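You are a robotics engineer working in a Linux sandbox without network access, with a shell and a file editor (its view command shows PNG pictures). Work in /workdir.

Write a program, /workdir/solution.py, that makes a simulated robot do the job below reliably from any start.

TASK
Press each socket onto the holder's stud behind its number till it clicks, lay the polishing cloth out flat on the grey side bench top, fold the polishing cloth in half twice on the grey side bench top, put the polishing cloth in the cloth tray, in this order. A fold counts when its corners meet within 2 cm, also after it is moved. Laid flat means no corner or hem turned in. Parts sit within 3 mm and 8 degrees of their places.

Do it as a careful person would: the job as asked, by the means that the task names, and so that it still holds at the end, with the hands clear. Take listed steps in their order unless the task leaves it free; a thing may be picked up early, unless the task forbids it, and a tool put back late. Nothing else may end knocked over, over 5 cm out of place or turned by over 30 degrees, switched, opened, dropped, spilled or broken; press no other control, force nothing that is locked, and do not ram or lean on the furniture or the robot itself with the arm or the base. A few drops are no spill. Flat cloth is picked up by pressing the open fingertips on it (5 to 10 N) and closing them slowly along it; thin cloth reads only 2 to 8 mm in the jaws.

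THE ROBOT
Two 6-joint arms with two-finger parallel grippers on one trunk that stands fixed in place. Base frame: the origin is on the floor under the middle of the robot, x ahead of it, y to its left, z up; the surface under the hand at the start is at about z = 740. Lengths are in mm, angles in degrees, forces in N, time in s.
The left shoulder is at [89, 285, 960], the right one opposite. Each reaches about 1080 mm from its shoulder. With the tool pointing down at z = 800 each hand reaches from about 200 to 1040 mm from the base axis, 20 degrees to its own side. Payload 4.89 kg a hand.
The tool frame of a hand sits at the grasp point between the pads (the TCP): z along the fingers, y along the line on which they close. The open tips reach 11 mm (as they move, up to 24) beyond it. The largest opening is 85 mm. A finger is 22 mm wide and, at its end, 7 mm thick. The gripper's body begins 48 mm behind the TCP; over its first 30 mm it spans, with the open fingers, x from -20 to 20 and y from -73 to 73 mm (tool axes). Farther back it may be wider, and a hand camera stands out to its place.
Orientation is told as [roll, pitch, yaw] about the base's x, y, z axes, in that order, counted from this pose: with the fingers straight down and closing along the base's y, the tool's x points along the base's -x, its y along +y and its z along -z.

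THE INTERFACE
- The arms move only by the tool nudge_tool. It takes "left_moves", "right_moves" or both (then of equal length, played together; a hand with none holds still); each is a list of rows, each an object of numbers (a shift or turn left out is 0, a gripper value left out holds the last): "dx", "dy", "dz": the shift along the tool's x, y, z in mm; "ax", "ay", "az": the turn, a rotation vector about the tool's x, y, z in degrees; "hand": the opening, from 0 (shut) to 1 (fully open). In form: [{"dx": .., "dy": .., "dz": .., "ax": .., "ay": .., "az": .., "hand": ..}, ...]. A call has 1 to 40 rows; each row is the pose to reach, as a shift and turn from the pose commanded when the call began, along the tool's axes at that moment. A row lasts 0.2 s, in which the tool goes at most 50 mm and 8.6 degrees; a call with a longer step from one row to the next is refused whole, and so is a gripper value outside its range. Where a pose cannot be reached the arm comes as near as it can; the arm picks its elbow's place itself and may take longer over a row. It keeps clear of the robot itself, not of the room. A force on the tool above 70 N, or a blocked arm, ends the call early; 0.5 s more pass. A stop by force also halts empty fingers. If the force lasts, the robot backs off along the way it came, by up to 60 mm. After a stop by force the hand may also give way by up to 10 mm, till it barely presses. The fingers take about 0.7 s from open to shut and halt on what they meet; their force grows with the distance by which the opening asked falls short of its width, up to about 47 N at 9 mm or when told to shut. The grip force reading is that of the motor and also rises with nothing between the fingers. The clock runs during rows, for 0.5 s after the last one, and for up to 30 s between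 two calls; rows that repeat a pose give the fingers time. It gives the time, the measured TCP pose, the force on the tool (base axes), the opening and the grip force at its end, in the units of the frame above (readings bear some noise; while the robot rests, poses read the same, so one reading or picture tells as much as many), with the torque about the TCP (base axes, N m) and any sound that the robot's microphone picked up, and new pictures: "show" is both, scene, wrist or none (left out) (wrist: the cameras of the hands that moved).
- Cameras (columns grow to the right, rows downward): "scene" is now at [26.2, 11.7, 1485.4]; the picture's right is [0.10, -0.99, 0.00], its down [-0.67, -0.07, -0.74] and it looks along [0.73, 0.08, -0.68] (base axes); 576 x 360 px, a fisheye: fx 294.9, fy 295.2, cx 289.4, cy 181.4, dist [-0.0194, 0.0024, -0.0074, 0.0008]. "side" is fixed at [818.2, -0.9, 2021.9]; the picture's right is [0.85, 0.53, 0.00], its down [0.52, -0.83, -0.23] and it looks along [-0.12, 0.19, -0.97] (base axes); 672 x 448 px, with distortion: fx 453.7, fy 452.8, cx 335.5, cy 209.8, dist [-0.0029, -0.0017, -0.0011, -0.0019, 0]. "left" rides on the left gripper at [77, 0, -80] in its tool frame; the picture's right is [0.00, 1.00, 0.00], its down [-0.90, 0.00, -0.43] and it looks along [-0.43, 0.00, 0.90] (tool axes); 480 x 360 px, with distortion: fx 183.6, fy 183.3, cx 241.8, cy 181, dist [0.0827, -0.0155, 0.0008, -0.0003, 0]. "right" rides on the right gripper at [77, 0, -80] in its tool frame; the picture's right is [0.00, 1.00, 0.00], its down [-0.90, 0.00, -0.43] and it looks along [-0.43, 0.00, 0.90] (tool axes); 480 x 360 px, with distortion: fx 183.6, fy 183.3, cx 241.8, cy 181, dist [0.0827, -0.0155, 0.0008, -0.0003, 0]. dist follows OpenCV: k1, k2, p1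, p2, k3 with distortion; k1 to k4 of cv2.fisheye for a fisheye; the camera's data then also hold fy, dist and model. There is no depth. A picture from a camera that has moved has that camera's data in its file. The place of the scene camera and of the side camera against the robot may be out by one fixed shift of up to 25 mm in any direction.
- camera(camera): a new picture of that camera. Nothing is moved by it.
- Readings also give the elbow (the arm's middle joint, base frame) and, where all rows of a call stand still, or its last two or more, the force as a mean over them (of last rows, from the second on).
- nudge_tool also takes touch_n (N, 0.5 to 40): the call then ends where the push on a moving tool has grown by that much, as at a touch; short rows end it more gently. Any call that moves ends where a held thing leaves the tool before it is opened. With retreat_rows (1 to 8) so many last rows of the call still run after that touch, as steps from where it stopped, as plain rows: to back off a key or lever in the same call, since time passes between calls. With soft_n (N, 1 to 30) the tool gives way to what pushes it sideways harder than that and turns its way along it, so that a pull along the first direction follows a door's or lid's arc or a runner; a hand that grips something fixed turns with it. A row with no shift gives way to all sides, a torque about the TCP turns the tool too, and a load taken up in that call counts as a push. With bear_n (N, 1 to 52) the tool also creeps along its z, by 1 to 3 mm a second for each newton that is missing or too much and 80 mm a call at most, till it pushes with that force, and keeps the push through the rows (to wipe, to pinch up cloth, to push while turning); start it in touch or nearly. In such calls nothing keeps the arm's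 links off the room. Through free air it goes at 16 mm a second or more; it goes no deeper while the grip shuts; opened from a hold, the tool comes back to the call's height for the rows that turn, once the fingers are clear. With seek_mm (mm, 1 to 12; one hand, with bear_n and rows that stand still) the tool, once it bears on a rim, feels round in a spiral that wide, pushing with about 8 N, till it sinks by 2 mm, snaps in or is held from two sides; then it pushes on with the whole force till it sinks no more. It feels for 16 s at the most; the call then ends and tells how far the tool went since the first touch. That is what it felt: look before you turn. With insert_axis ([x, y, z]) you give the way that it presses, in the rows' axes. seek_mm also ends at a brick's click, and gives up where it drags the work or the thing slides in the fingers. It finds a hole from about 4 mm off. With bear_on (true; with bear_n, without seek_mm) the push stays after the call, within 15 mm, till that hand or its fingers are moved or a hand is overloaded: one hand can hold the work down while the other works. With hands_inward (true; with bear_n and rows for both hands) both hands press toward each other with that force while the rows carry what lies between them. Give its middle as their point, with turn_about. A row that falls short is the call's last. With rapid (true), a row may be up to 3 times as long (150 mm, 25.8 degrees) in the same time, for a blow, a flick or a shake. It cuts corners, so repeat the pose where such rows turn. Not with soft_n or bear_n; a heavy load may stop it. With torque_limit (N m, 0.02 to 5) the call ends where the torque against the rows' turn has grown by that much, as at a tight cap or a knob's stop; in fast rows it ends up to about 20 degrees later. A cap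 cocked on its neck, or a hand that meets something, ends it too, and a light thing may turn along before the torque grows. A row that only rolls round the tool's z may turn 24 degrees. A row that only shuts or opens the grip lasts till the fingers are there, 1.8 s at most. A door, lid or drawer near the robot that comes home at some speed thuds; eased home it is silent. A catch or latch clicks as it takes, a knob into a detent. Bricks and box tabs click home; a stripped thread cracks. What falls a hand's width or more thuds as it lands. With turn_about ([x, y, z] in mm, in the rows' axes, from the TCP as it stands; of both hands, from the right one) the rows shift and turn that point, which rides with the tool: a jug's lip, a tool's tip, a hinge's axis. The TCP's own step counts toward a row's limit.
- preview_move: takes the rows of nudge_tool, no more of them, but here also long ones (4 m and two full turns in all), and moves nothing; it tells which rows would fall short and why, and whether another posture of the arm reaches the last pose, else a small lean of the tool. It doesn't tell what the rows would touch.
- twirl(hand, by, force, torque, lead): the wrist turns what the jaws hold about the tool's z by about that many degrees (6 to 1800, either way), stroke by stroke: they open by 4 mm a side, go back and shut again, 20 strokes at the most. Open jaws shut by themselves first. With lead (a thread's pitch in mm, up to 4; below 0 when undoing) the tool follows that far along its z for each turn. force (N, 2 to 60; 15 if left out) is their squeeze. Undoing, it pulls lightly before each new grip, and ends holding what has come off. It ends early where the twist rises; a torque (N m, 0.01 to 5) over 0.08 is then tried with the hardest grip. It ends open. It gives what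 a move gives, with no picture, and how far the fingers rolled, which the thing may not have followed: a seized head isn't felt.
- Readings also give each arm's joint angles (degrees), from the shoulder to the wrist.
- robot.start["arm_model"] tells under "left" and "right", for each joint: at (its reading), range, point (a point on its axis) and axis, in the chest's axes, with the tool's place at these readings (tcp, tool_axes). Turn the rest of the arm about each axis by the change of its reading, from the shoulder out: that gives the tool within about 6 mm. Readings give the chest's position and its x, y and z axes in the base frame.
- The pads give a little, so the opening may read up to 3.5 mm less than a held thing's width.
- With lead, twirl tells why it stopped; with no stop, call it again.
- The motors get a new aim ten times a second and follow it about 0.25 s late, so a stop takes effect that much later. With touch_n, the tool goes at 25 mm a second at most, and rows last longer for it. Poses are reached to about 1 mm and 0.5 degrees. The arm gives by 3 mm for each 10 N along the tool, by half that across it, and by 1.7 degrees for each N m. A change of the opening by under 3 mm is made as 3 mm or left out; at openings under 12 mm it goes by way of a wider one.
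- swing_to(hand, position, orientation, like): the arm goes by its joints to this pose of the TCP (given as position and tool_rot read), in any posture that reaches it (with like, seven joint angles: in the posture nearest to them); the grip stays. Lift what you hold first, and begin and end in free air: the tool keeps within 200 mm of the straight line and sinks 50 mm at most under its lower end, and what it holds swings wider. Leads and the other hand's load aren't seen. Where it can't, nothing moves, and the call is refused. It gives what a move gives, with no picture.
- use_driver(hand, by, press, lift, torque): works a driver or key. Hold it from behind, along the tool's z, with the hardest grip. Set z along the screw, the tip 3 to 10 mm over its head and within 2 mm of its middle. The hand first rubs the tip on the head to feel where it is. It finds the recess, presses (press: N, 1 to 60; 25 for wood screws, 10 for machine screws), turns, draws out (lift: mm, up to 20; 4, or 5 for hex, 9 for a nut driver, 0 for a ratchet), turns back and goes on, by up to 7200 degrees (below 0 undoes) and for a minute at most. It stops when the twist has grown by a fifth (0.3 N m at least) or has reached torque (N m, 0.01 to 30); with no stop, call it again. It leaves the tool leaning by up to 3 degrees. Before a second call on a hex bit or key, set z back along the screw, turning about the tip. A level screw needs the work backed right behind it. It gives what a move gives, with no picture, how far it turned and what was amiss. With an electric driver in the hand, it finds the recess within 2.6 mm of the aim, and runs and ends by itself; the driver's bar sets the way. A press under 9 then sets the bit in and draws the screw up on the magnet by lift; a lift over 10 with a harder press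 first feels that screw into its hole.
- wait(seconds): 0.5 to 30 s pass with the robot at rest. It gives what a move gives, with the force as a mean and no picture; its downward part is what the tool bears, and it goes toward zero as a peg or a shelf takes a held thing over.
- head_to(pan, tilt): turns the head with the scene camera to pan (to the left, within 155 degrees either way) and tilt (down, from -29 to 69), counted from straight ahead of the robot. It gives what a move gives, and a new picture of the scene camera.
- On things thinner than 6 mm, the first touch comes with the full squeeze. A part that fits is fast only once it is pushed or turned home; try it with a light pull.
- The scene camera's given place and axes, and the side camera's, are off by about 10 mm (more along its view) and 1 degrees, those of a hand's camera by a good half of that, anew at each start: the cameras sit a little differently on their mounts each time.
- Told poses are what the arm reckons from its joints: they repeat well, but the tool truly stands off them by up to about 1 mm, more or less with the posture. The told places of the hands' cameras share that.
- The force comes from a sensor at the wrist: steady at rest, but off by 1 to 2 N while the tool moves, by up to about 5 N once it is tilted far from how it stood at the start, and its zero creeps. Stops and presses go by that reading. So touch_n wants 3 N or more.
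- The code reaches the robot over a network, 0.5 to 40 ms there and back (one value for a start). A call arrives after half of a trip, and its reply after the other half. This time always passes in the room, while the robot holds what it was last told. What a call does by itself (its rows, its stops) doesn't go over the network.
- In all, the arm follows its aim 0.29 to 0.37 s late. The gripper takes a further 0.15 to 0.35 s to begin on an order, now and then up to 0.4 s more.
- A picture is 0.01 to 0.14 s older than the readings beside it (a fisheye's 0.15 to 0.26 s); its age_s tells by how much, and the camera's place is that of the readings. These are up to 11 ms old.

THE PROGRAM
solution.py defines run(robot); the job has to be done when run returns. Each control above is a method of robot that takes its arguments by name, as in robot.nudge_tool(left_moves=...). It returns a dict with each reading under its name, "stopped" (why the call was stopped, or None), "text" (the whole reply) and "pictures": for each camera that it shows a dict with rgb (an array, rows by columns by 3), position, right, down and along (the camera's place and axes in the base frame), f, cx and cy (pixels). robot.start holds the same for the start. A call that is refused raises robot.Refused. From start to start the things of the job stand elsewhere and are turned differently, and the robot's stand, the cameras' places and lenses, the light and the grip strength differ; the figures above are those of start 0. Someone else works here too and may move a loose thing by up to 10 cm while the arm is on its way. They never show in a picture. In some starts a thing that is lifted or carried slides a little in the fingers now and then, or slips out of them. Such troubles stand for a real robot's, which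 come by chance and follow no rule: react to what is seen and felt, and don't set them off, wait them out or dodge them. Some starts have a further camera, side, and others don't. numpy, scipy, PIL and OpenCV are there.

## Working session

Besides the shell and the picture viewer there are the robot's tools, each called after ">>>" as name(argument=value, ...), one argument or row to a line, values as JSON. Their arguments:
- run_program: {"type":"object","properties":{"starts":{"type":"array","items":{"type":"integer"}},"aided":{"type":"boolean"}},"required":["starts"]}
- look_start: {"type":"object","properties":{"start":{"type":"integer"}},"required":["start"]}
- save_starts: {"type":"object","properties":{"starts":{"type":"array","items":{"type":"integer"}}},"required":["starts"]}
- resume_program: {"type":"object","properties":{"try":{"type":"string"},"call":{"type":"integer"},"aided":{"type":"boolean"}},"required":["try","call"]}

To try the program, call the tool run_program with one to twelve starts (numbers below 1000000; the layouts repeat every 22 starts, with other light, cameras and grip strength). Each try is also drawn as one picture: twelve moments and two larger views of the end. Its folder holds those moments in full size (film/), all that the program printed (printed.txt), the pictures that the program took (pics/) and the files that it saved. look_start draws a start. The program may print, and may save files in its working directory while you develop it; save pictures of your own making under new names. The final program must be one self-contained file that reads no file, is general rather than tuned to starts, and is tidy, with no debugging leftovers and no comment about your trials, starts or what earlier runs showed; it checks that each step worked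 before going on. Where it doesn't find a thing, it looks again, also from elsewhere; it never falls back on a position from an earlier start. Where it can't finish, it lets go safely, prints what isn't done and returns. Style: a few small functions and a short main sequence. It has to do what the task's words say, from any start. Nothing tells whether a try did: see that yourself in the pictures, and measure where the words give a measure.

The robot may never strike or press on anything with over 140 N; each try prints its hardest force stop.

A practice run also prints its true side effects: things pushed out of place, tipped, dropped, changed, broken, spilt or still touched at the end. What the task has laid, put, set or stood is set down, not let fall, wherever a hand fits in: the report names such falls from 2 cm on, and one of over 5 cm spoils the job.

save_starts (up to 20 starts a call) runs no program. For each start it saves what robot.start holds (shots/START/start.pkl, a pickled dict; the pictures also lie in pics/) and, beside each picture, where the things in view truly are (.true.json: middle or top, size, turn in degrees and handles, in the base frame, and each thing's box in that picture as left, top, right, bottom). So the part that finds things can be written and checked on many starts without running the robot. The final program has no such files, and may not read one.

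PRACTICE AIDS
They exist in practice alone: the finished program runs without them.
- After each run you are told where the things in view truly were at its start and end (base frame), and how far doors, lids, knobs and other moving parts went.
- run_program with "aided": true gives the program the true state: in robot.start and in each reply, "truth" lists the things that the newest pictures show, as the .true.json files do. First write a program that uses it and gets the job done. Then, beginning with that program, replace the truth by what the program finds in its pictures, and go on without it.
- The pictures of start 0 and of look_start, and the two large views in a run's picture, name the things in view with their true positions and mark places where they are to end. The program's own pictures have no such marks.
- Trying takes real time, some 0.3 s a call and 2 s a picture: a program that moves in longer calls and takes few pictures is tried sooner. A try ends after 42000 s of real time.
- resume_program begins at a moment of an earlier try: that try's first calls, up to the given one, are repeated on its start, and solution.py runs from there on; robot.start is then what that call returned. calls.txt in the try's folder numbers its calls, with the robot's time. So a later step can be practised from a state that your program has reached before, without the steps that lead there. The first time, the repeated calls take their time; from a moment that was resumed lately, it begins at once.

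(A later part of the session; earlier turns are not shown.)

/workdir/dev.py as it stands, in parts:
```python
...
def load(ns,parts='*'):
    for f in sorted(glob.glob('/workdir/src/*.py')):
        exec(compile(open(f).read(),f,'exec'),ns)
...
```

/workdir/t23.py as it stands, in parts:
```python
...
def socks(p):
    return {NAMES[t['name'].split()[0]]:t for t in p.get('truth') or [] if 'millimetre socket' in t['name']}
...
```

View /workdir/pics/a.png

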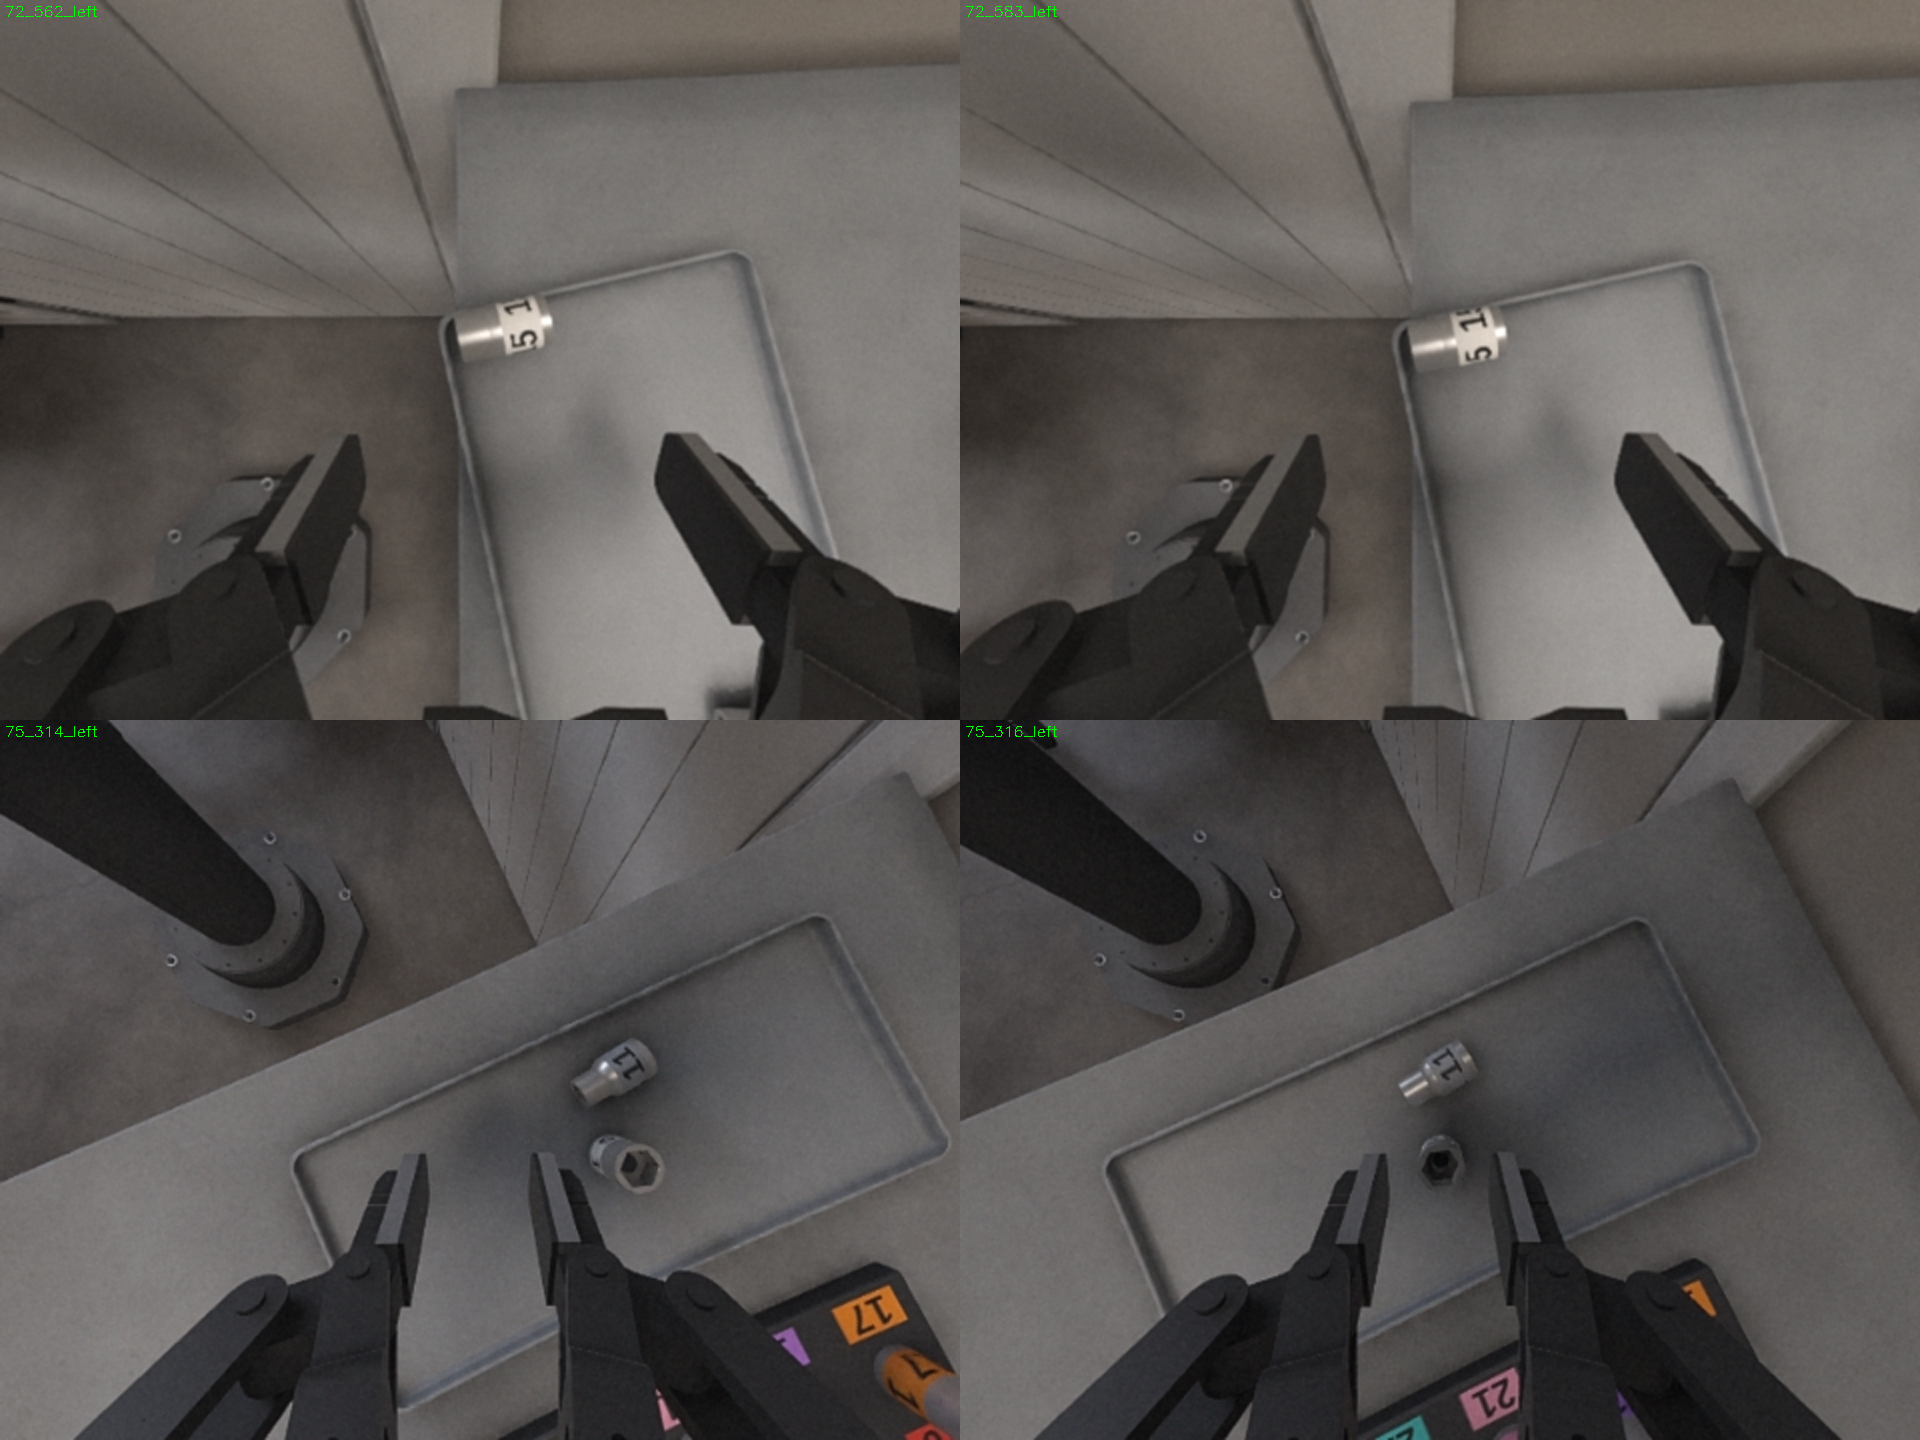

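```bash
cd /workdir && sed -n '/TOPPLED 15/,$p' runs/057_start72/log.txt | grep -v " camera \| travel \|STAND\|SEEN\|let_go\|grip_lying" | cut -c1-130 | sed -n 1,100p | grep -v "touch_n=6 $"; python - <<'E'
import pickle,t23,glob
last=None
for f in sorted(glob.glob('/workdir/runs/057_start72/p[2-5]*_left.pkl')):
    p=pickle.load(open(f,'rb')); S=t23.socks(p)
    if 11 in S and 15 in S:
        cur=[(S[k]['centre'],S[k]['tilt']) for k in (11,15)]
        if cur!=last: print(f[-13:-9],cur)
        last=cur
E
```

```text
TOPPLED 15
NEXT 15 [593.4, 254.8, 755.2] 258
LYING 15 125.3 [592.6, 253.4, 755.2] 258
#266 nudge_ grip_at t=471.0 (1s) L[593.9,255.9,804.1] r[0,0,78] F[0.0,0.1,-0.3] g41.5/0 
#268 nudge_ grip_at t=475.4 (3s) L[594.5,256.0,768.1] r[0,0,78] F[0.1,0.1,0.1] g21.1/40 
#269 nudge_ swing_socket t=478.8 (6s) L[607.5,309.2,800.8] r[0,0,0] F[0.0,-0.2,-1.4] g21.1/40 
#270 nudge_ set_down t=482.6 (6s) L[607.7,309.0,768.1] r[0,0,0] F[0.5,-0.5,-0.3] g21.1/41 touch_n=4 stopped in row 16 (left hand):
NEXT 11 [601.7, 309.2, 755.2] 180
LYING 11 98.6 [554.7, 257.7, 755.2] 246
NEXT 15 [555.9, 263.4, 755.2] 234
LYING 15 126.7 [555.9, 262.2, 755.2] 234
#306 nudge_ grip_at t=583.6 (1s) L[558.2,265.3,805.3] r[0,0,54] F[0.2,-0.1,-0.4] g42.0/0 
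#307 nudge_ grip_at t=586.0 (2s) L[558.0,265.3,774.1] r[0,0,54] F[0.3,0.3,0.1] g42.0/0 touch_n=6 stopped in row 8 (left hand): the
#308 nudge_ grip_at t=587.9 (3s) L[557.9,265.6,775.4] r[0,0,54] F[0.0,0.4,3.1] g22.1/41 
#309 nudge_ swing_socket t=591.5 (6s) L[605.9,311.3,833.3] r[0,0,0] F[-0.1,0.0,-1.4] g22.1/41 
#310 nudge_ set_down t=597.2 (9s) L[606.6,311.1,775.3] r[0,0,0] F[0.4,0.2,-0.3] g22.1/41 touch_n=4 stopped in row 26 (left hand): 
NEXT 11 [613.4, 362.4, 755.2] 264
LYING 11 103.7 [615.2, 362.1, 755.2] 264
#330 nudge_ grip_at t=652.3 (1s) L[615.1,366.2,805.4] r[0,0,84] F[0.7,0.3,-0.7] g42.5/0 
#332 nudge_ grip_at t=656.0 (2s) L[616.0,366.2,769.5] r[0,0,84] F[0.7,0.2,-0.3] g21.6/41 
#333 nudge_ swing_socket t=659.6 (5s) L[606.4,310.5,828.4] r[0,0,0] F[0.4,0.4,-1.8] g21.6/41 
#334 nudge_ set_down t=663.8 (5s) L[607.0,310.7,790.3] r[0,0,0] F[-0.2,0.2,0.1] g21.6/41 touch_n=4 stopped in row 18 (left hand): 
NEXT 11 [607.6, 373.1, 755.2] 180
LYING 11 139.6 [606.2, 372.9, 755.2] 180
#354 nudge_ grip_at t=717.2 (2s) L[609.7,372.2,806.6] r[3,0,0] F[0.3,0.2,-0.8] g42.0/0 
#356 nudge_ grip_at t=720.9 (2s) L[609.3,372.2,771.0] r[3,0,0] F[0.3,0.4,-0.5] g21.6/40 
#357 nudge_ swing_socket t=723.4 (4s) L[606.0,310.0,829.6] r[3,0,0] F[0.3,0.7,-1.5] g21.6/40 
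#358 nudge_ set_down t=727.6 (6s) L[606.4,309.7,790.4] r[3,0,0] F[0.1,0.2,0.0] g21.6/40 touch_n=4 stopped in row 19 (left hand): t
NEXT 11 [616.2, 400.5, 755.2] 180
LYING 11 132.2 [613.9, 400.1, 755.2] 180
#378 nudge_ grip_at t=781.0 (2s) L[617.3,399.0,808.2] r[6,0,0] F[0.4,-0.2,-0.7] g41.5/0 
#380 nudge_ grip_at t=784.7 (2s) L[618.1,399.2,771.5] r[6,0,0] F[-0.2,0.3,-0.5] g21.6/41 
#381 nudge_ swing_socket t=787.1 (4s) L[606.5,309.2,830.5] r[6,0,0] F[0.7,0.6,-1.5] g21.6/41 
#382 nudge_ set_down t=791.6 (7s) L[606.6,309.7,789.0] r[6,0,0] F[0.1,0.3,-0.6] g21.6/41 touch_n=4 stopped in row 20 (left hand): 
NEXT 15 [605.0, 278.1, 755.2] 180
LYING 15 113.1 [606.3, 277.6, 755.2] 180
#402 nudge_ grip_at t=845.4 (1s) L[609.8,277.2,805.5] r[0,0,0] F[0.8,0.6,-0.7] g41.5/0 
#404 nudge_ grip_at t=849.8 (3s) L[610.4,276.9,768.8] r[0,0,0] F[0.6,0.3,-0.6] g21.6/40 
#405 nudge_ swing_socket t=852.2 (3s) L[606.6,310.7,828.0] r[0,0,0] F[0.4,0.1,-1.6] g21.6/41 
#406 nudge_ set_down t=856.3 (5s) L[607.3,310.9,789.6] r[0,0,0] F[0.6,0.6,-0.4] g21.6/41 touch_n=4 stopped in row 18 (left hand): 
NEXT 15 [600.8, 409.6, 755.2] 180
LYING 15 129.2 [603.6, 410.2, 755.2] 180
#426 nudge_ grip_at t=909.0 (1s) L[607.2,405.7,810.8] r[12,0,0] F[0.7,0.0,-0.8] g41.5/0 
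#428 nudge_ grip_at t=913.4 (3s) L[607.2,405.9,774.4] r[12,0,0] F[0.7,0.0,-0.9] g22.1/41 
#429 nudge_ swing_socket t=915.8 (4s) L[606.2,306.3,833.3] r[12,0,0] F[0.5,0.2,-1.7] g22.1/40 
#430 nudge_ set_down t=919.9 (6s) L[606.1,306.2,795.8] r[12,0,0] F[0.6,0.0,-0.3] g22.1/41 touch_n=4 stopped in row 18 (left hand):
NEXT 15 [649.0, 405.2, 755.2] 156
LYING 15 114.7 [647.5, 409.7, 755.2] 150
#450 nudge_ grip_at t=973.0 (2s) L[650.6,407.1,806.2] r[2,1,-30] F[0.5,0.5,-0.9] g42.0/0 
#451 nudge_ grip_at t=975.4 (2s) L[651.4,407.2,773.4] r[2,1,-30] F[0.3,-0.3,0.2] g42.0/0 touch_n=6 stopped in row 8 (left hand): t
#452 nudge_ grip_at t=976.9 (3s) L[652.2,407.5,775.6] r[2,1,-30] F[1.1,1.9,3.7] g22.1/41 
#453 nudge_ swing_socket t=979.3 (5s) L[607.2,310.2,832.2] r[2,1,0] F[0.7,0.2,-1.7] g22.1/41 
#454 nudge_ set_down t=984.9 (10s) L[607.4,310.2,775.3] r[2,1,0] F[0.9,0.1,-0.2] g22.1/41 touch_n=4 stopped in row 25 (left hand):
NEXT 11 [600.4, 271.4, 755.2] 174
LYING 11 114.8 [600.1, 271.7, 755.2] 180
#474 nudge_ grip_at t=1038.6 (2s) L[603.5,271.2,805.7] r[0,0,0] F[0.5,0.1,-1.0] g42.0/0 
#475 nudge_ grip_at t=1040.8 (2s) L[604.0,271.2,779.3] r[0,0,0] F[0.7,0.1,-0.8] g42.0/0 touch_n=6 stopped in row 8 (left hand): th
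NEXT 15 [600.8, 271.3, 755.2] 180
LYING 15 114.8 [602.1, 271.6, 755.2] 180
#495 nudge_ grip_at t=1094.5 (1s) L[605.5,272.4,804.8] r[0,0,0] F[0.5,0.5,-1.1] g42.0/0 
#496 nudge_ grip_at t=1096.6 (2s) L[606.1,271.7,779.2] r[0,0,0] F[1.1,0.1,-1.2] g42.0/0 touch_n=6 stopped in row 8 (left hand): th
NEXT 15 [599.7, 270.8, 755.2] 180
LYING 15 111.6 [602.4, 272.5, 755.2] 174
#516 nudge_ grip_at t=1150.4 (2s) L[605.9,272.3,805.7] r[0,0,-6] F[0.8,0.3,-0.9] g42.0/0 
#518 nudge_ grip_at t=1154.1 (2s) L[605.7,272.7,769.8] r[0,0,-6] F[0.8,0.4,-1.1] g21.6/41 
#519 nudge_ swing_socket t=1156.6 (4s) L[606.8,310.5,828.6] r[0,0,0] F[0.7,0.0,-2.0] g21.6/40 
#520 nudge_ set_down t=1160.7 (6s) L[606.9,310.5,790.3] r[0,0,0] F[0.7,0.2,-0.9] g21.6/41 touch_n=4 stopped in row 18 (left hand):
NEXT 11 [592.4, 201.6, 755.2] 192
LYING 11 112.8 [589.9, 201.7, 755.2] 192
#540 nudge_ grip_at t=1215.1 (2s) L[593.1,202.8,804.6] r[0,0,12] F[0.7,0.3,-0.8] g42.5/0 
#542 nudge_ grip_at t=1223.0 (9s) L[592.8,202.8,769.3] r[0,0,12] F[0.8,0.7,-1.3] g24.0/40 
#543 nudge_ swing_socket t=1225.4 (5s) L[605.5,311.1,827.9] r[0,0,0] F[0.4,-0.3,-2.2] g21.6/41 
#544 nudge_ set_down t=1230.9 (9s) L[606.1,310.6,773.2] r[0,0,0] F[1.2,0.9,-1.1] g21.6/41 touch_n=4 stopped in row 25 (left hand):
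NEXT 11 [499.4, 466.8, 755.2] 186
LYING 11 120.7 [500.8, 470.8, 755.2] 192
#564 nudge_ grip_at t=1284.8 (2s) L[505.3,458.4,817.4] r[28,-6,11] F[-0.4,-0.5,-1.0] g41.5/0 
#566 nudge_ grip_at t=1288.7 (2s) L[505.9,457.4,785.3] r[28,-6,11] F[0.2,-3.3,10.0] g0.0/31 
NEXT 11 [502.4, 474.6, 755.2] 192
LYING 11 116.3 [500.4, 473.2, 755.2] 186
#585 nudge_ grip_at t=1343.7 (2s) L[504.1,460.1,815.9] r[28,-3,5] F[-0.6,-0.3,-1.0] g42.5/0 
#587 nudge_ grip_at t=1347.6 (3s) L[504.3,458.6,784.6] r[28,-3,5] F[-2.6,-2.7,12.4] g0.0/31 
NEXT 11 [499.5, 473.8, 755.2] 192
LYING 11 120.9 [500.3, 479.0, 755.2] 192
#606 nudge_ grip_at t=1402.3 (1s) L[502.9,465.5,816.8] r[29,-6,10] F[0.0,-0.2,-0.9] g42.5/0 
#608 nudge_ grip_at t=1406.2 (3s) L[503.2,464.7,784.8] r[30,-6,10] F[-3.2,-3.4,10.0] g0.0/30 
NEXT 15 [499.2, 475.8, 755.2] 186
LYING 15 117.1 [500.0, 481.8, 755.2] 186
#627 nudge_ grip_at t=1460.2 (2s) L[504.0,468.5,817.0] r[30,-3,5] F[0.0,-0.5,-0.8] g41.5/0 
p201 [([630.0, 375.0, 763.0], 0), ([570.0, 302.0, 763.0], 0)]
p242 [([613.0, 366.0, 755.0], 90), ([570.0, 302.0, 763.0], 0)]
p250 [([613.0, 366.0, 755.0], 90), ([571.0, 302.0, 763.0], 0)]
p256 [([613.0, 366.0, 755.0], 90), ([593.0, 253.0, 755.0], 90)]
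p274 [([613.0, 366.0, 755.0], 90), ([605.0, 309.0, 755.0], 90)]
p288 [([613.0, 366.0, 755.0], 90), ([556.0, 261.0, 755.0], 90)]
p314 [([615.0, 364.0, 755.0], 90), ([606.0, 317.0, 755.0], 91)]
p338 [([607.0, 296.0, 755.0], 90), ([607.0, 373.0, 755.0], 90)]
p362 [([607.0, 290.0, 755.0], 91), ([615.0, 401.0, 755.0], 90)]
p386 [([607.0, 278.0, 755.0], 90), ([605.0, 319.0, 755.0], 90)]
p410 [([606.0, 306.0, 755.0], 90), ([604.0, 409.0, 755.0], 90)]
p434 [([607.0, 282.0, 755.0], 90), ([649.0, 408.0, 755.0], 91)]
p458 [([603.0, 272.0, 755.0], 91), ([600.0, 310.0, 755.0], 90)]
p500 [([603.0, 272.0, 755.0], 90), ([599.0, 316.0, 755.0], 90)]
p524 [([590.0, 202.0, 755.0], 90), ([599.0, 317.0, 755.0], 90)]
p548 [([603.0, 311.0, 755.0], 90), ([501.0, 471.0, 755.0], 90)]
p569 [([603.0, 312.0, 755.0], 90), ([501.0, 474.0, 755.0], 90)]
p590 [([602.0, 313.0, 755.0], 90), ([502.0, 474.0, 755.0], 90)]
```

```bash
cd /workdir && wc -l src/*.py && cat src/a_motion.py src/b_view.py
```

```text
  182 src/a_motion.py
   64 src/b_view.py
  156 src/c_holder.py
  145 src/d_sockets.py
  256 src/e_fit.py
  157 src/f_cloth.py
  201 src/g_handle.py
  123 src/h_spread.py
   68 src/i_main.py
 1352 total
"""Presses the sockets onto their studs, then spreads, folds and stows the polishing cloth.

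Lengths are in mm, angles in degrees, places in the robot's base frame.
"""
import contextlib
import itertools
import math
import re

import cv2
import numpy as np
from scipy import ndimage, optimize
from scipy.sparse import csgraph
from scipy.spatial.transform import Rotation

HANDS = ("left", "right")
SIDES = {"left": 1, "right": -1}
FEET = {hand: np.array([60.0, 420.0 * side, 960.0]) for hand, side in SIDES.items()}
WRIST = 266.0
OPEN = 85.0
TOP = 740.0
AHEAD = np.array([1.0, 0.0])
UP = np.array([0.0, 0.0, 1.0])


class Trouble(Exception):
    """A step cannot be finished."""


# ---------------------------------------------------------------- geometry

def unit(v):
    return np.asarray(v, float) / np.linalg.norm(v)


def heading(degrees):
    return np.array([math.cos(math.radians(degrees)), math.sin(math.radians(degrees))])


def bearing(v):
    return math.degrees(math.atan2(v[1], v[0]))


def wrap(degrees, period=360.0):
    return (degrees + period / 2) % period - period / 2


def across(v):
    return np.array([-v[1], v[0]])


def at(xy, z):
    return np.array([xy[0], xy[1], z], float)


def turn(axis, degrees):
    return Rotation.from_rotvec(unit(axis) * degrees, degrees=True).as_matrix()


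def tool(yaw=0.0, pitch=0.0, roll=0.0):
    """Axes of a hand; without pitch and roll the fingers point straight down."""
    return Rotation.from_euler("xyz", [roll, pitch, yaw], degrees=True).as_matrix() @ np.diag([-1.0, 1.0, -1.0])


def between(a, b):
    """Rotation vector that turns axes a into axes b, told in a."""
    return Rotation.from_matrix(a.T @ b).as_rotvec(degrees=True)


def tip_reach(gap):
    """How far the fingertips stand beyond the grasp point at this opening."""
    return float(np.interp(gap, [15, 30, 45, 60, 85], [23.7, 23.0, 21.3, 18.3, 10.5]))


# ---------------------------------------------------------------- motion

class Arms:
    """Moves the hands to poses in the base frame and keeps the newest readings."""

    def __init__(self, robot):
        self.robot = robot
        self.reading = robot.start
        self.aim = {hand: self.pose(hand) for hand in HANDS}
        self.mount = np.zeros(6)
        self.halt_on_loss = True
        self.snaps = 0

    def pose(self, hand):
        roll, pitch, yaw = self.reading[hand + "_tool_rot"]
        return np.array(self.reading[hand + "_position"], float), tool(yaw, pitch, roll)

    def gap(self, hand):
        return self.reading[hand + "_finger_gap"]

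    def force(self, hand):
        return np.array(self.reading[hand + "_contact_force"], float)

    def heard(self, sound):
        return sound in self.reading["text"]

    def look(self, place=None, axes=None, gap=None, hand="left"):
        """Takes a picture with a hand's camera, from this pose of the hand."""
        if place is not None:
            self.travel({hand: (place, axes, gap)})
        return View(self.robot.camera(camera=hand)["pictures"][hand], self.mount * (hand == "left"))

    def travel(self, poses):
        """Goes through free air to {hand: (place, axes, gap)}, or as near as it can; high up, by the joints if the straight way is barred."""
        if self.go([poses], hold=1):
            return
        for hand, (place, axes, gap) in poses.items():
            if not self.move(hand, place, axes, gap, hold=1) and place[2] > TOP + 200:
                self.move(hand, self.aim[hand][0] + max(place[2] - self.aim[hand][0][2], 0) * UP)
                angles = Rotation.from_matrix(axes @ tool()).as_euler("xyz", degrees=True)
                with contextlib.suppress(self.robot.Refused):
                    self.reading = self.robot.swing_to(hand=hand, position=place.tolist(), orientation=angles.tolist(),
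                                                       like=list(self.robot.start[hand + "_joint angles"]))
                    self.aim[hand] = self.pose(hand)

    def can(self, legs):
        """Whether these legs are in reach and clear of the robot itself."""
        track = self._track(legs, 100)
        return len(track) <= 40 and "every row is in reach" in self.robot.preview_move(**self._moves(track))["text"]

    def move(self, hand, place=None, axes=None, gap=None, **options):
        return self.go([{hand: (place, axes, gap)}], **options)

    def must(self, legs, **options):
        """Like go, for moves without which the next ones would do harm."""
        if not self.go(legs, within=20, **options):
            raise Trouble("an arm did not get where it had to")

    def go(self, legs, step=45.0, hold=0, within=6, **options):
        """Plays legs of {hand: (place, axes, gap)}, where None keeps what was. True if all arrived."""
        track = self._track(legs, step)
        track += track[-1:] * hold
        for first in range(0, len(track), 40):
            part = track[first:first + 40]
            self.reading = self.robot.nudge_tool(**self._moves(part), **options)
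            self.snaps += self.heard("snap")
            arrived = not self.reading["stopped"]
            for hand, (place, axes, _) in part[-1].items():
                here = self.pose(hand)
                short = np.linalg.norm(here[0] - place) > within or np.linalg.norm(between(here[1], axes)) > 0.7 * within
                self.aim[hand] = here if short or self.reading["stopped"] or "bear_n" in options else (place, axes)
                arrived = arrived and (not short or "bear_n" in options)
            lost = re.search(r"row (\d+).*left the tool", self.reading["text"])
            if lost and not self.halt_on_loss:
                return self.go(track[first + int(lost[1]):] or track[-1:], step, within=within, **options)
            if not arrived:
                return False
        return True

    def _track(self, legs, step):
        now = {hand: self.aim[hand] for hand in HANDS if any(hand in leg for leg in legs)}
        track = []
        for leg in legs:
            moves = {}
            for hand, (start, axes) in now.items():
                place, end_axes, gap = leg.get(hand, (None, None, None))
                moves[hand] = (np.zeros(3) if place is None else np.asarray(place, float) - start,
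                               np.zeros(3) if end_axes is None else between(axes, end_axes), gap)
            rows = max(1, *(math.ceil(max(np.linalg.norm(shift) / step, np.linalg.norm(spin) / 8))
                            for shift, spin, _ in moves.values()))
            for share in np.arange(1, rows + 1) / rows:
                track.append({hand: (now[hand][0] + share * shift,
                                     now[hand][1] @ Rotation.from_rotvec(share * spin, degrees=True).as_matrix(), gap)
                              for hand, (shift, spin, gap) in moves.items()})
            now = {hand: poses[:2] for hand, poses in track[-1].items()}
        return track

    def _moves(self, track):
        return {hand + "_moves": [self._row(hand, *poses[hand]) for poses in track] for hand in track[0]}

    def _row(self, hand, place, axes, gap):
        start, start_axes = self.aim[hand]
        numbers = [*start_axes.T @ (place - start), *between(start_axes, axes)]
        row = dict(zip(("dx", "dy", "dz", "ax", "ay", "az"), map(float, numbers)))
        if gap is not None:
            row["hand"] = float(np.clip(gap / OPEN, 0, 1))
        return row


# ---------------------------------------------------------------- pictures

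class View:
    """A picture with its camera; mount is a correction (shift, turn) in the camera's own axes."""

    def __init__(self, picture, mount=np.zeros(6)):
        self.picture = picture
        self.rgb = np.asarray(picture["rgb"], np.float32)
        self.remount(mount)

    def remount(self, mount):
        told = np.column_stack([self.picture[name] for name in ("right", "down", "along")])
        self.place = np.asarray(self.picture["position"], float) + told @ mount[:3]
        self.axes = told @ Rotation.from_rotvec(mount[3:], degrees=True).as_matrix()
        return self

    def project(self, points):
        """Pixels of points in the base frame; what the lens cannot show goes off the picture."""
        x, y, z = np.moveaxis((np.asarray(points, float) - self.place) @ self.axes, -1, 0)
        hidden = z < 0.45 * np.hypot(x, y) + 1e-6
        z = np.where(hidden, 1e6, z)
        x, y = x / z, y / z
        r2 = x * x + y * y
        k = self.picture["dist"]
        if self.picture["model"] == "fisheye":
            r = np.sqrt(r2) + 1e-9
            angle = np.arctan(r)
            scale = angle * np.polyval([k[3], k[2], k[1], k[0], 1], angle ** 2) / r
            x, y = x * scale, y * scale
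        else:
            hidden = hidden | (r2 > 3.2)
            scale = np.polyval([k[4], k[1], k[0], 1], r2)
            x, y = (x * scale + 2 * k[2] * x * y + k[3] * (r2 + 2 * x * x),
                    y * scale + 2 * k[3] * x * y + k[2] * (r2 + 2 * y * y))
        pixels = np.stack([self.picture["f"] * x + self.picture["cx"], self.picture["fy"] * y + self.picture["cy"]], -1)
        pixels[hidden] = -100
        return pixels

    def sample(self, points, layer=None):
        """The picture, or a layer of its size, at these points; NaN off the picture."""
        pixels = self.project(points).astype(np.float32)
        grid = pixels.reshape(pixels.shape[0], -1, 2)
        values = cv2.remap(self.rgb if layer is None else layer, grid, None, cv2.INTER_LINEAR,
                           borderMode=cv2.BORDER_CONSTANT, borderValue=(np.nan,) * 3)
        return values.reshape(pixels.shape[:-1] + values.shape[2:])


class Chart:
    """A level grid of points: rows run along x, columns along y."""

    def __init__(self, middle, half, z, cell):
        self.cell = cell
        self.origin = np.asarray(middle[:2], float) - half
        xs, ys = (self.origin[i] + np.arange(0, 2 * np.broadcast_to(half, 2)[i], cell) for i in range(2))
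        self.points = np.stack(np.broadcast_arrays(xs[:, None], ys[None, :], float(z)), -1)

    def xy(self, pixels):
        """Places of (column, row) pixels."""
        return self.origin + np.asarray(pixels, float)[..., ::-1] * self.cell

    def pixels(self, xy):
        return ((np.asarray(xy, float)[..., :2] - self.origin) / self.cell)[..., ::-1]
```

```bash
cd /workdir && cat src/c_holder.py src/d_sockets.py
```

```text
# ---------------------------------------------------------------- the holder

# Middles of the number labels on the holder's plate; each stud stands straight behind its label.
LABELS = {**{number: (12.0, y) for number, y in zip((10, 11, 12, 13, 14, 15), np.linspace(105, -105, 6))},
          **{number: (-50.0, y) for number, y in zip((17, 19, 21, 22, 24), np.linspace(102, -102, 5))}}
STUD_BEHIND = 28.0
GREY_LABEL = 11
# Heights of the bench top, the pan's floor and the studs' tops, counted from the plate.
BENCH, PAN, STUD = -12.0, -8.0, 10.0
TALL = 38.0
# The left hand closes along x and leans to the right, which keeps its forearm off the wall beside the bench.
LEAN = 28
LEANED = tool(-90, LEAN)


def tint(rgb):
    """A colour without its brightness."""
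    return rgb / (rgb.sum(-1, keepdims=True) + 1e-6)


def paint(samples):
    """The ground colour among samples of a patch with dark print on it."""
    samples = samples.reshape(-1, 3)
    samples = samples[np.isfinite(samples[:, 0])]
    if len(samples) == 0:
        return np.zeros(3)
    bright = samples.max(1)
    return np.median(samples[bright >= np.median(bright)], 0)


def find_labels(view, z):
    """Label-sized bright patches as (middle, direction of the long side, colour)."""
    chart = Chart(view.place[:2], min(1.3 * (view.place[2] - z), 420), z, 0.6)
    rgb = view.sample(chart.points)
    bright = np.nan_to_num(rgb.max(-1), nan=255)
    ground = cv2.morphologyEx(cv2.GaussianBlur(bright, (0, 0), 2), cv2.MORPH_OPEN, np.ones((45, 45), np.uint8))
    labels = []
    for ratio in (1.45, 1.22):
        mask = cv2.morphologyEx((bright > ratio * ground + 8).astype(np.uint8), cv2.MORPH_CLOSE, np.ones((5, 5), np.uint8))
        for contour in cv2.findContours(mask, cv2.RETR_LIST, cv2.CHAIN_APPROX_NONE)[0]:
            hull = cv2.convexHull(contour)
            box = cv2.minAreaRect(hull)
            short, long = np.sort(box[1]) * chart.cell
            moments = cv2.moments(hull)
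            if 15 < short < 23 and 27.5 < long < 37 and moments["m00"] > 0.86 * box[1][0] * box[1][1]:
                corners = chart.xy(cv2.boxPoints(box))
                middle = chart.xy(np.array([moments["m10"], moments["m01"]]) / moments["m00"])
                side = max(corners[1] - corners[0], corners[2] - corners[1], key=np.linalg.norm)
                if all(math.dist(middle, label[0]) > 8 for label in labels):
                    labels.append((middle, bearing(side), paint(rgb[cv2.fillConvexPoly(np.zeros_like(mask), hull, 1) > 0])))
    return labels


class Holder:
    """Where the holder stands, and the colours of its labels."""

    def __init__(self, z):
        self.z = z
        self.pose = None
        self.colours = {}

    def place(self, local, pose=None):
        x, y, yaw = self.pose if pose is None else pose
        return np.array([x, y]) + local[0] * heading(yaw) + local[1] * heading(yaw + 90)

    def stud(self, number):
        return self.place(np.add(LABELS[number], (STUD_BEHIND, 0)))

    def tops(self, numbers):
        """(number, top) of these sockets when they sit on their studs."""
        return [(number, at(self.stud(number), self.z + TALL)) for number in numbers]

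    def covers(self, xy, margin=0.0):
        return np.all([abs((xy[..., :2] - self.pose[:2]) @ heading(self.pose[2] + angle)) < half + margin for angle, half in ((0, 62), (90, 126))], 0)

    def hand_axes(self, lean=LEAN):
        return tool(self.pose[2] - 90, lean)

    def spares_wall(self, place, axes):
        """Whether at this pose of the hand the left forearm keeps off the wall, and off the door knob before the bench."""
        return place[1] - WRIST * axes[1, 2] < self.pose[1] + np.interp(place[0] - self.pose[0], (-170, -130), (25, 80))

    def lean_at(self, place, least):
        return next((lean for lean in range(least, 42) if self.spares_wall(place, tool(-90, lean))), 42)

    def off_wall(self, spot):
        return np.minimum(spot, (np.inf, self.pose[1] + 140))

    def match(self, view, least):
        """Fits the holder to the labels in a picture. Gives {number: label}, empty if too few fit."""
        labels = find_labels(view, self.z)
        slack = 0.03 if self.colours else 0.12
        best = (0, None, {})
        for (first, second), (one, other) in itertools.product(itertools.combinations(labels, 2), itertools.permutations(LABELS, 2)):
            span, local = second[0] - first[0], np.subtract(LABELS[other], LABELS[one])
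            yaw, scale = wrap(bearing(span) - bearing(local)), math.hypot(*span) / math.hypot(*local)
            if abs(scale - 1) < slack and abs(wrap(first[1] - yaw - 90, 180)) < 8 and math.hypot(*local) > 45:
                pose = np.append((first[0] + second[0]) / 2 - self.place(np.add(LABELS[one], LABELS[other]) * scale / 2, (0, 0, yaw)), yaw)
                pairs = self._pair(labels, pose, scale)
                best = max(best, (sum(label[3] for label in pairs.values()), pose, pairs), key=lambda fit: fit[0])
        _, pose, pairs = best
        if len(pairs) < least:
            return {}
        def misses(pose):
            return np.concatenate([self.place(LABELS[number], pose) - label[0] for number, label in pairs.items()])
        self.pose = optimize.least_squares(misses, pose, loss="soft_l1", f_scale=0.4).x
        return pairs

    def _pair(self, labels, pose, scale):
        """The labels that lie where this pose has them, each with how well it does."""
        places = np.array([self.place(np.multiply(local, scale), pose) for local in LABELS.values()])
        off = np.linalg.norm(places[:, None] - [label[0] for label in labels], axis=-1)
        return {number: (*labels[row.argmin()], 1 - (row.min() / 7) ** 2) for number, row in zip(LABELS, off) if row.min() < 5
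                and (number not in self.colours or np.abs(tint(labels[row.argmin()][2]) - tint(self.colours[number])).max() < 0.06)}


def locate_holder(arms, holder):
    for height, spot in itertools.product((230, 300), ((770, 280), (770, 100), (900, 280), (620, 250), (770, -100))):
        if holder.match(arms.look(at(spot, TOP + height), tool(), OPEN), 5 if holder.colours else 9):
            return
    raise Trouble("the socket holder was not found")


def calibrate(arms, holder):
    """Finds how the left camera sits on its hand, from views of the labels; notes their colours."""
    views = []
    for x, y, height, axes in ((0, 0, 150, tool()), (0, 0, 140, tool(70)), (10, -70, 90, tool()), (0, -40, 140, tool(-70)),
                               (-60, -100, 80, LEANED), (40, -80, 70, LEANED), (-20, -40, 110, LEANED)):
        view = arms.look(at(holder.pose[:2] + (x, y), holder.z + height), axes, OPEN)
        pairs = holder.match(view, 6)
        views.append((view, {number: view.project(at(label[0], holder.z)[None])[0] for number, label in pairs.items()}, holder.pose, pairs))
    views = [seen for seen in views if seen[1]]
    def misses(x):
        return np.concatenate([(view.remount(x[:6]).project(np.array([at(holder.place(LABELS[number], x[6:]), holder.z) for number in pixels]))
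                                - list(pixels.values())).ravel() for view, pixels, _, _ in views])
    if len(views) < 5:
        return False
    fit = optimize.least_squares(misses, np.append(arms.mount, holder.pose))
    if fit.fun.std() > 1.0:
        return False
    arms.mount, holder.pose = fit.x[:6], fit.x[6:]
    holder.colours = {number: np.median([pairs[number][2] for *_, pairs in views if number in pairs], 0) for number in LABELS}
    return True


def feel_plate(arms, holder):
    """Touches a label with the shut fingers to learn the plate's height."""
    spot = holder.place(LABELS[21])
    axes = tool(wrap(holder.pose[2] + 90, 180))
    arms.move("left", at(spot, holder.z + 45), axes, 0, hold=3)
    if arms.move("left", at(spot, holder.z + 5), step=2, touch_n=4):
        raise Trouble("the holder's plate was not felt")
    holder.z = arms.pose("left")[0][2] - tip_reach(0) + 0.3 * arms.force("left")[2]
    arms.move("left", at(spot, holder.z + 80))


# ---------------------------------------------------------------- seeing the sockets

CIRCLE = np.array([at(heading(angle), 0) for angle in range(0, 360, 10)])


def top_radius(number):
    return 0.59 * number + 1.85


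def foot_radius(number):
    return max(top_radius(number), 11.0)


def rim_contrast(view, tops, number):
    """How much brighter than its surround a rim of this socket's size is, about each of the given middles."""
    radii = top_radius(number) + np.array([-1.1, 1.3])
    wall, outside = np.moveaxis(view.sample(tops[:, None, None] + radii[:, None, None] * CIRCLE).min(-1), 1, 0)
    return np.clip(np.nan_to_num((wall - outside) / (wall + 10)), -0.2, 0.2).mean(-1)


def fit_rim(view, top, number, within=2.0):
    """Fits a circle to the edge of the socket's top near the given place. Gives its middle, and how well edge and size fit (up to 1)."""
    tops = Chart(top, within, top[2], 0.8).points.reshape(-1, 3)
    top = tops[rim_contrast(view, tops, number).argmax()]
    radii = top_radius(number) + np.arange(-2.5, 2.6, 0.2)
    grey = np.nan_to_num(view.sample(top + radii[:, None, None] * CIRCLE).min(-1)) + 10
    fall = -ndimage.gaussian_filter1d(grey, 2, axis=0, order=1, mode="nearest")
    edge = radii[fall.argmax(0)] - top_radius(number)
    sharp = fall.max(0) / grey.mean(0) > 0.012
    terms = np.column_stack([CIRCLE[:, :2], np.ones(len(CIRCLE))])
    circle = np.zeros(3)
    for spread in (1.0, 0.6, 0.4, 0.4):
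        weights = sharp / (1 + ((edge - terms @ circle) / spread) ** 4) + 1e-3
        circle = np.linalg.lstsq(terms * weights[:, None], edge * weights, rcond=None)[0]
    return top + at(circle, 0), weights.mean() - 1.2 * circle[2] ** 2


def band_colour(view, top, number):
    facing = bearing(view.place - top)
    return paint(view.sample(np.array([[at(top[:2] + heading(facing + angle) * foot_radius(number), top[2] - depth)
                                        for angle in range(-55, 56, 5)] for depth in range(24, 33)])))


def rim_candidates(view, number, z):
    """The places at that height that look most like this socket's rim."""
    chart = Chart(view.place[:2], 1.1 * (view.place[2] - z), z, 0.7)
    grey = np.log(np.nan_to_num(view.sample(chart.points).min(-1)) + 20)
    radius = np.hypot(*np.mgrid[-30:31, -30:31]) * chart.cell
    wall, outside = (np.exp(-((radius - top_radius(number) - step) / 0.9) ** 2) for step in (-1.1, 1.3))
    response = cv2.filter2D(grey, -1, wall / wall.sum() - outside / outside.sum())
    peaks = np.argwhere(response == ndimage.maximum_filter(response, 7))
    tops = chart.points[tuple(peaks[np.argsort(-response[tuple(peaks.T)])[:400]].T)]
    return tops[np.argsort(-rim_contrast(view, tops, number))[:8]]


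def standing_sockets(views, holder, numbers, known, least):
    """Tells standing sockets by their rims' size and their bands' colour, away from the known (number, top). Gives {number: (top, None)}."""
    sightings = []
    for view, number, floor in itertools.product(views, numbers, (BENCH, PAN, 0)):
        for top in rim_candidates(view, number, holder.z + floor + TALL):
            if holder.covers(top) == (floor == 0) and math.dist(top[:2], view.place[:2]) > 0.2 * (view.place[2] - top[2]):
                top, fit = fit_rim(view, top, number)
                stain = np.abs(tint(band_colour(view, top, number)) - tint(holder.colours[number])).sum()
                sightings.append((fit - 2 * stain ** 2 - 0.3 * stain, number, top))
    found = {}
    for score, number, top in sorted(sightings, key=lambda seen: -seen[0]):
        if score > least and number not in found and all(math.dist(top[:2], other[:2]) > 15 for _, other in known + standing(found)):
            found[number] = (top, None)
            dev.SCORES[number]=score
    return found


def hidden_by(view, points, tops):
    """Which of these level points the standing sockets, given as (number, top), hide."""
    hidden = np.zeros(points.shape[:2], bool)
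    for (number, top), depth in itertools.product(tops, range(0, 39, 4)):
        scale = (view.place[2] - points[0, 0, 2]) / (view.place[2] - top[2] + depth)
        middle = view.place[:2] + (top - view.place)[:2] * scale
        hidden |= np.linalg.norm(points[..., :2] - middle, axis=-1) < foot_radius(number) * scale + 5
    return hidden


def lying_socket(view, holder, number, tops, spread=0.8):
    """The likeliest place of this socket on its side as (score, middle, bearing of its open end). From 1 on, it is there.

    It shows as a printed band of its colour and a bright, unprinted body, with straight flanks and ends, on plain grey ground."""
    r = foot_radius(number)
    chart = Chart(view.place[:2], spread * (view.place[2] - holder.z), holder.z + PAN + r, 1.0)
    rgb = view.sample(chart.points)
    bright = np.nan_to_num(rgb.max(-1))
    light = bright / np.median(bright[bright > 0])
    slopes = [cv2.Sobel(np.log(bright + 20), -1, dx, 1 - dx) for dx in (0, 1)]
    stain, hue = (np.nan_to_num(np.abs(tint(rgb) - tint(holder.colours[label])).sum(-1), nan=1) for label in (number, GREY_LABEL))
    inked = bright < 0.6 * cv2.morphologyEx(bright, cv2.MORPH_CLOSE, np.ones((7, 7), np.uint8))
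    alike = cv2.morphologyEx(np.exp(-(stain / 0.15) ** 2).astype(np.float32), cv2.MORPH_CLOSE, np.ones((5, 5), np.uint8))
    plain = (np.hypot(*slopes) < 0.25) & (light > 0.6) & (hue < 0.1)
    scale = np.where(holder.covers(chart.points, 12), 0.85, 1) * ~hidden_by(view, chart.points, tops) * (cv2.blur(light, (25, 25)) > 0.6)
    grid = np.moveaxis(np.mgrid[-36:37, -36:37], 0, -1)
    def mean(layer, zone):
        return cv2.filter2D(layer.astype(np.float32), -1, (zone / zone.sum()).astype(np.float32))
    best = (0.0, None, None)
    for angle in range(0, 360, 6):
        u, v = grid @ heading(angle), grid @ heading(angle + 90)
        lengthwise, crosswise = (np.minimum(np.abs(slopes[0] * c + slopes[1] * s), 1.0) for c, s in (heading(angle), heading(angle + 90)))
        width = np.where(u > 2, top_radius(number), r)
        band, body = (u > -15) & (u < -2) & (abs(v) < r - 1), (u > 3) & (u < 17) & (abs(v) < width - 1)
        around = (u > -22) & (u < 8) & (abs(v) < r + 6) & ((u < -17) | (u > 1) | (abs(v) > r + 1))
        ground = (abs(u) < 31) & (abs(v) < r + 12) & ((abs(u) > 23) | (abs(v) > r + 4))
        flanks = np.minimum(*(mean(crosswise - lengthwise, (abs(u) < 17) & (abs(side * v - width) < 1.2)) for side in (1, -1)))
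        ends = np.minimum(*(mean(lengthwise, (abs(u - end) < 2.2) & (abs(v) < width - 3)) for end in (-19, 19)))
        printed = 3 * np.minimum(mean(inked, band), 0.1) + np.minimum(mean(crosswise, band), mean(lengthwise, band))
        shape = mean(alike, band) - 0.7 * mean(alike, around) + printed + flanks + ends + mean(crosswise - 2 * lengthwise - 3 * inked, body)
        score = (0.35 * shape + 0.25 * np.minimum(mean(light, body), 1.2) + 0.2 * mean(plain, ground)) * scale
        if score.max() > best[0]:
            best = (score.max(), chart.points[np.unravel_index(score.argmax(), score.shape)], angle)
    return best


def search(arms, holder, fitted, blanks, last=None):
    """Looks for the other sockets where the hand last was and before the holder, then all round. blanks are places where none lay after all.

    Gives {number: (place, bearing if lying)}."""
    if last is not None and not holder.match(arms.look(at(holder.pose[:2], holder.z + 180), tool(), OPEN), 4):
        locate_holder(arms, holder)
    near = [] if last is None else [last[:2] + (-45, -90), last[:2] + (45, -20)]
    before = [holder.place(spot) for spot in ((-220, -170), (-120, -90), (-220, -10), (-120, 50))]
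    around = [holder.place((x, y)) for x, side in ((-260, 1), (-130, -1), (0, 1), (120, -1)) for y in (-390, -260, -130, 0, 130)[::side]]
    numbers, known, found = set(LABELS) - set(fitted), holder.tops(fitted), {}
    for spots in (near + before, around):
        if len(found) < len(numbers):
            views = [arms.look(at(holder.off_wall(spot), holder.z + 95), LEANED, 60) for spot in spots]
            found.update(standing_sockets(views, holder, numbers - set(found), known + standing(found), 0.62))
            dev.log('STAND',{n:round(float(dev.SCORES[n]),2) for n in numbers if n in dev.SCORES and n in found})
            for number in numbers - set(found):
                score, *where = max((lying_socket(view, holder, number, known + blanks + standing(found)) for view in views), key=lambda seen: seen[0])
                dev.log('SEEN',number,score*100,*where)
                if score >= 1:
                    found[number] = where
    return found


def standing(loose):
    return [(number, place) for number, (place, lying) in loose.items() if lying is None]
```

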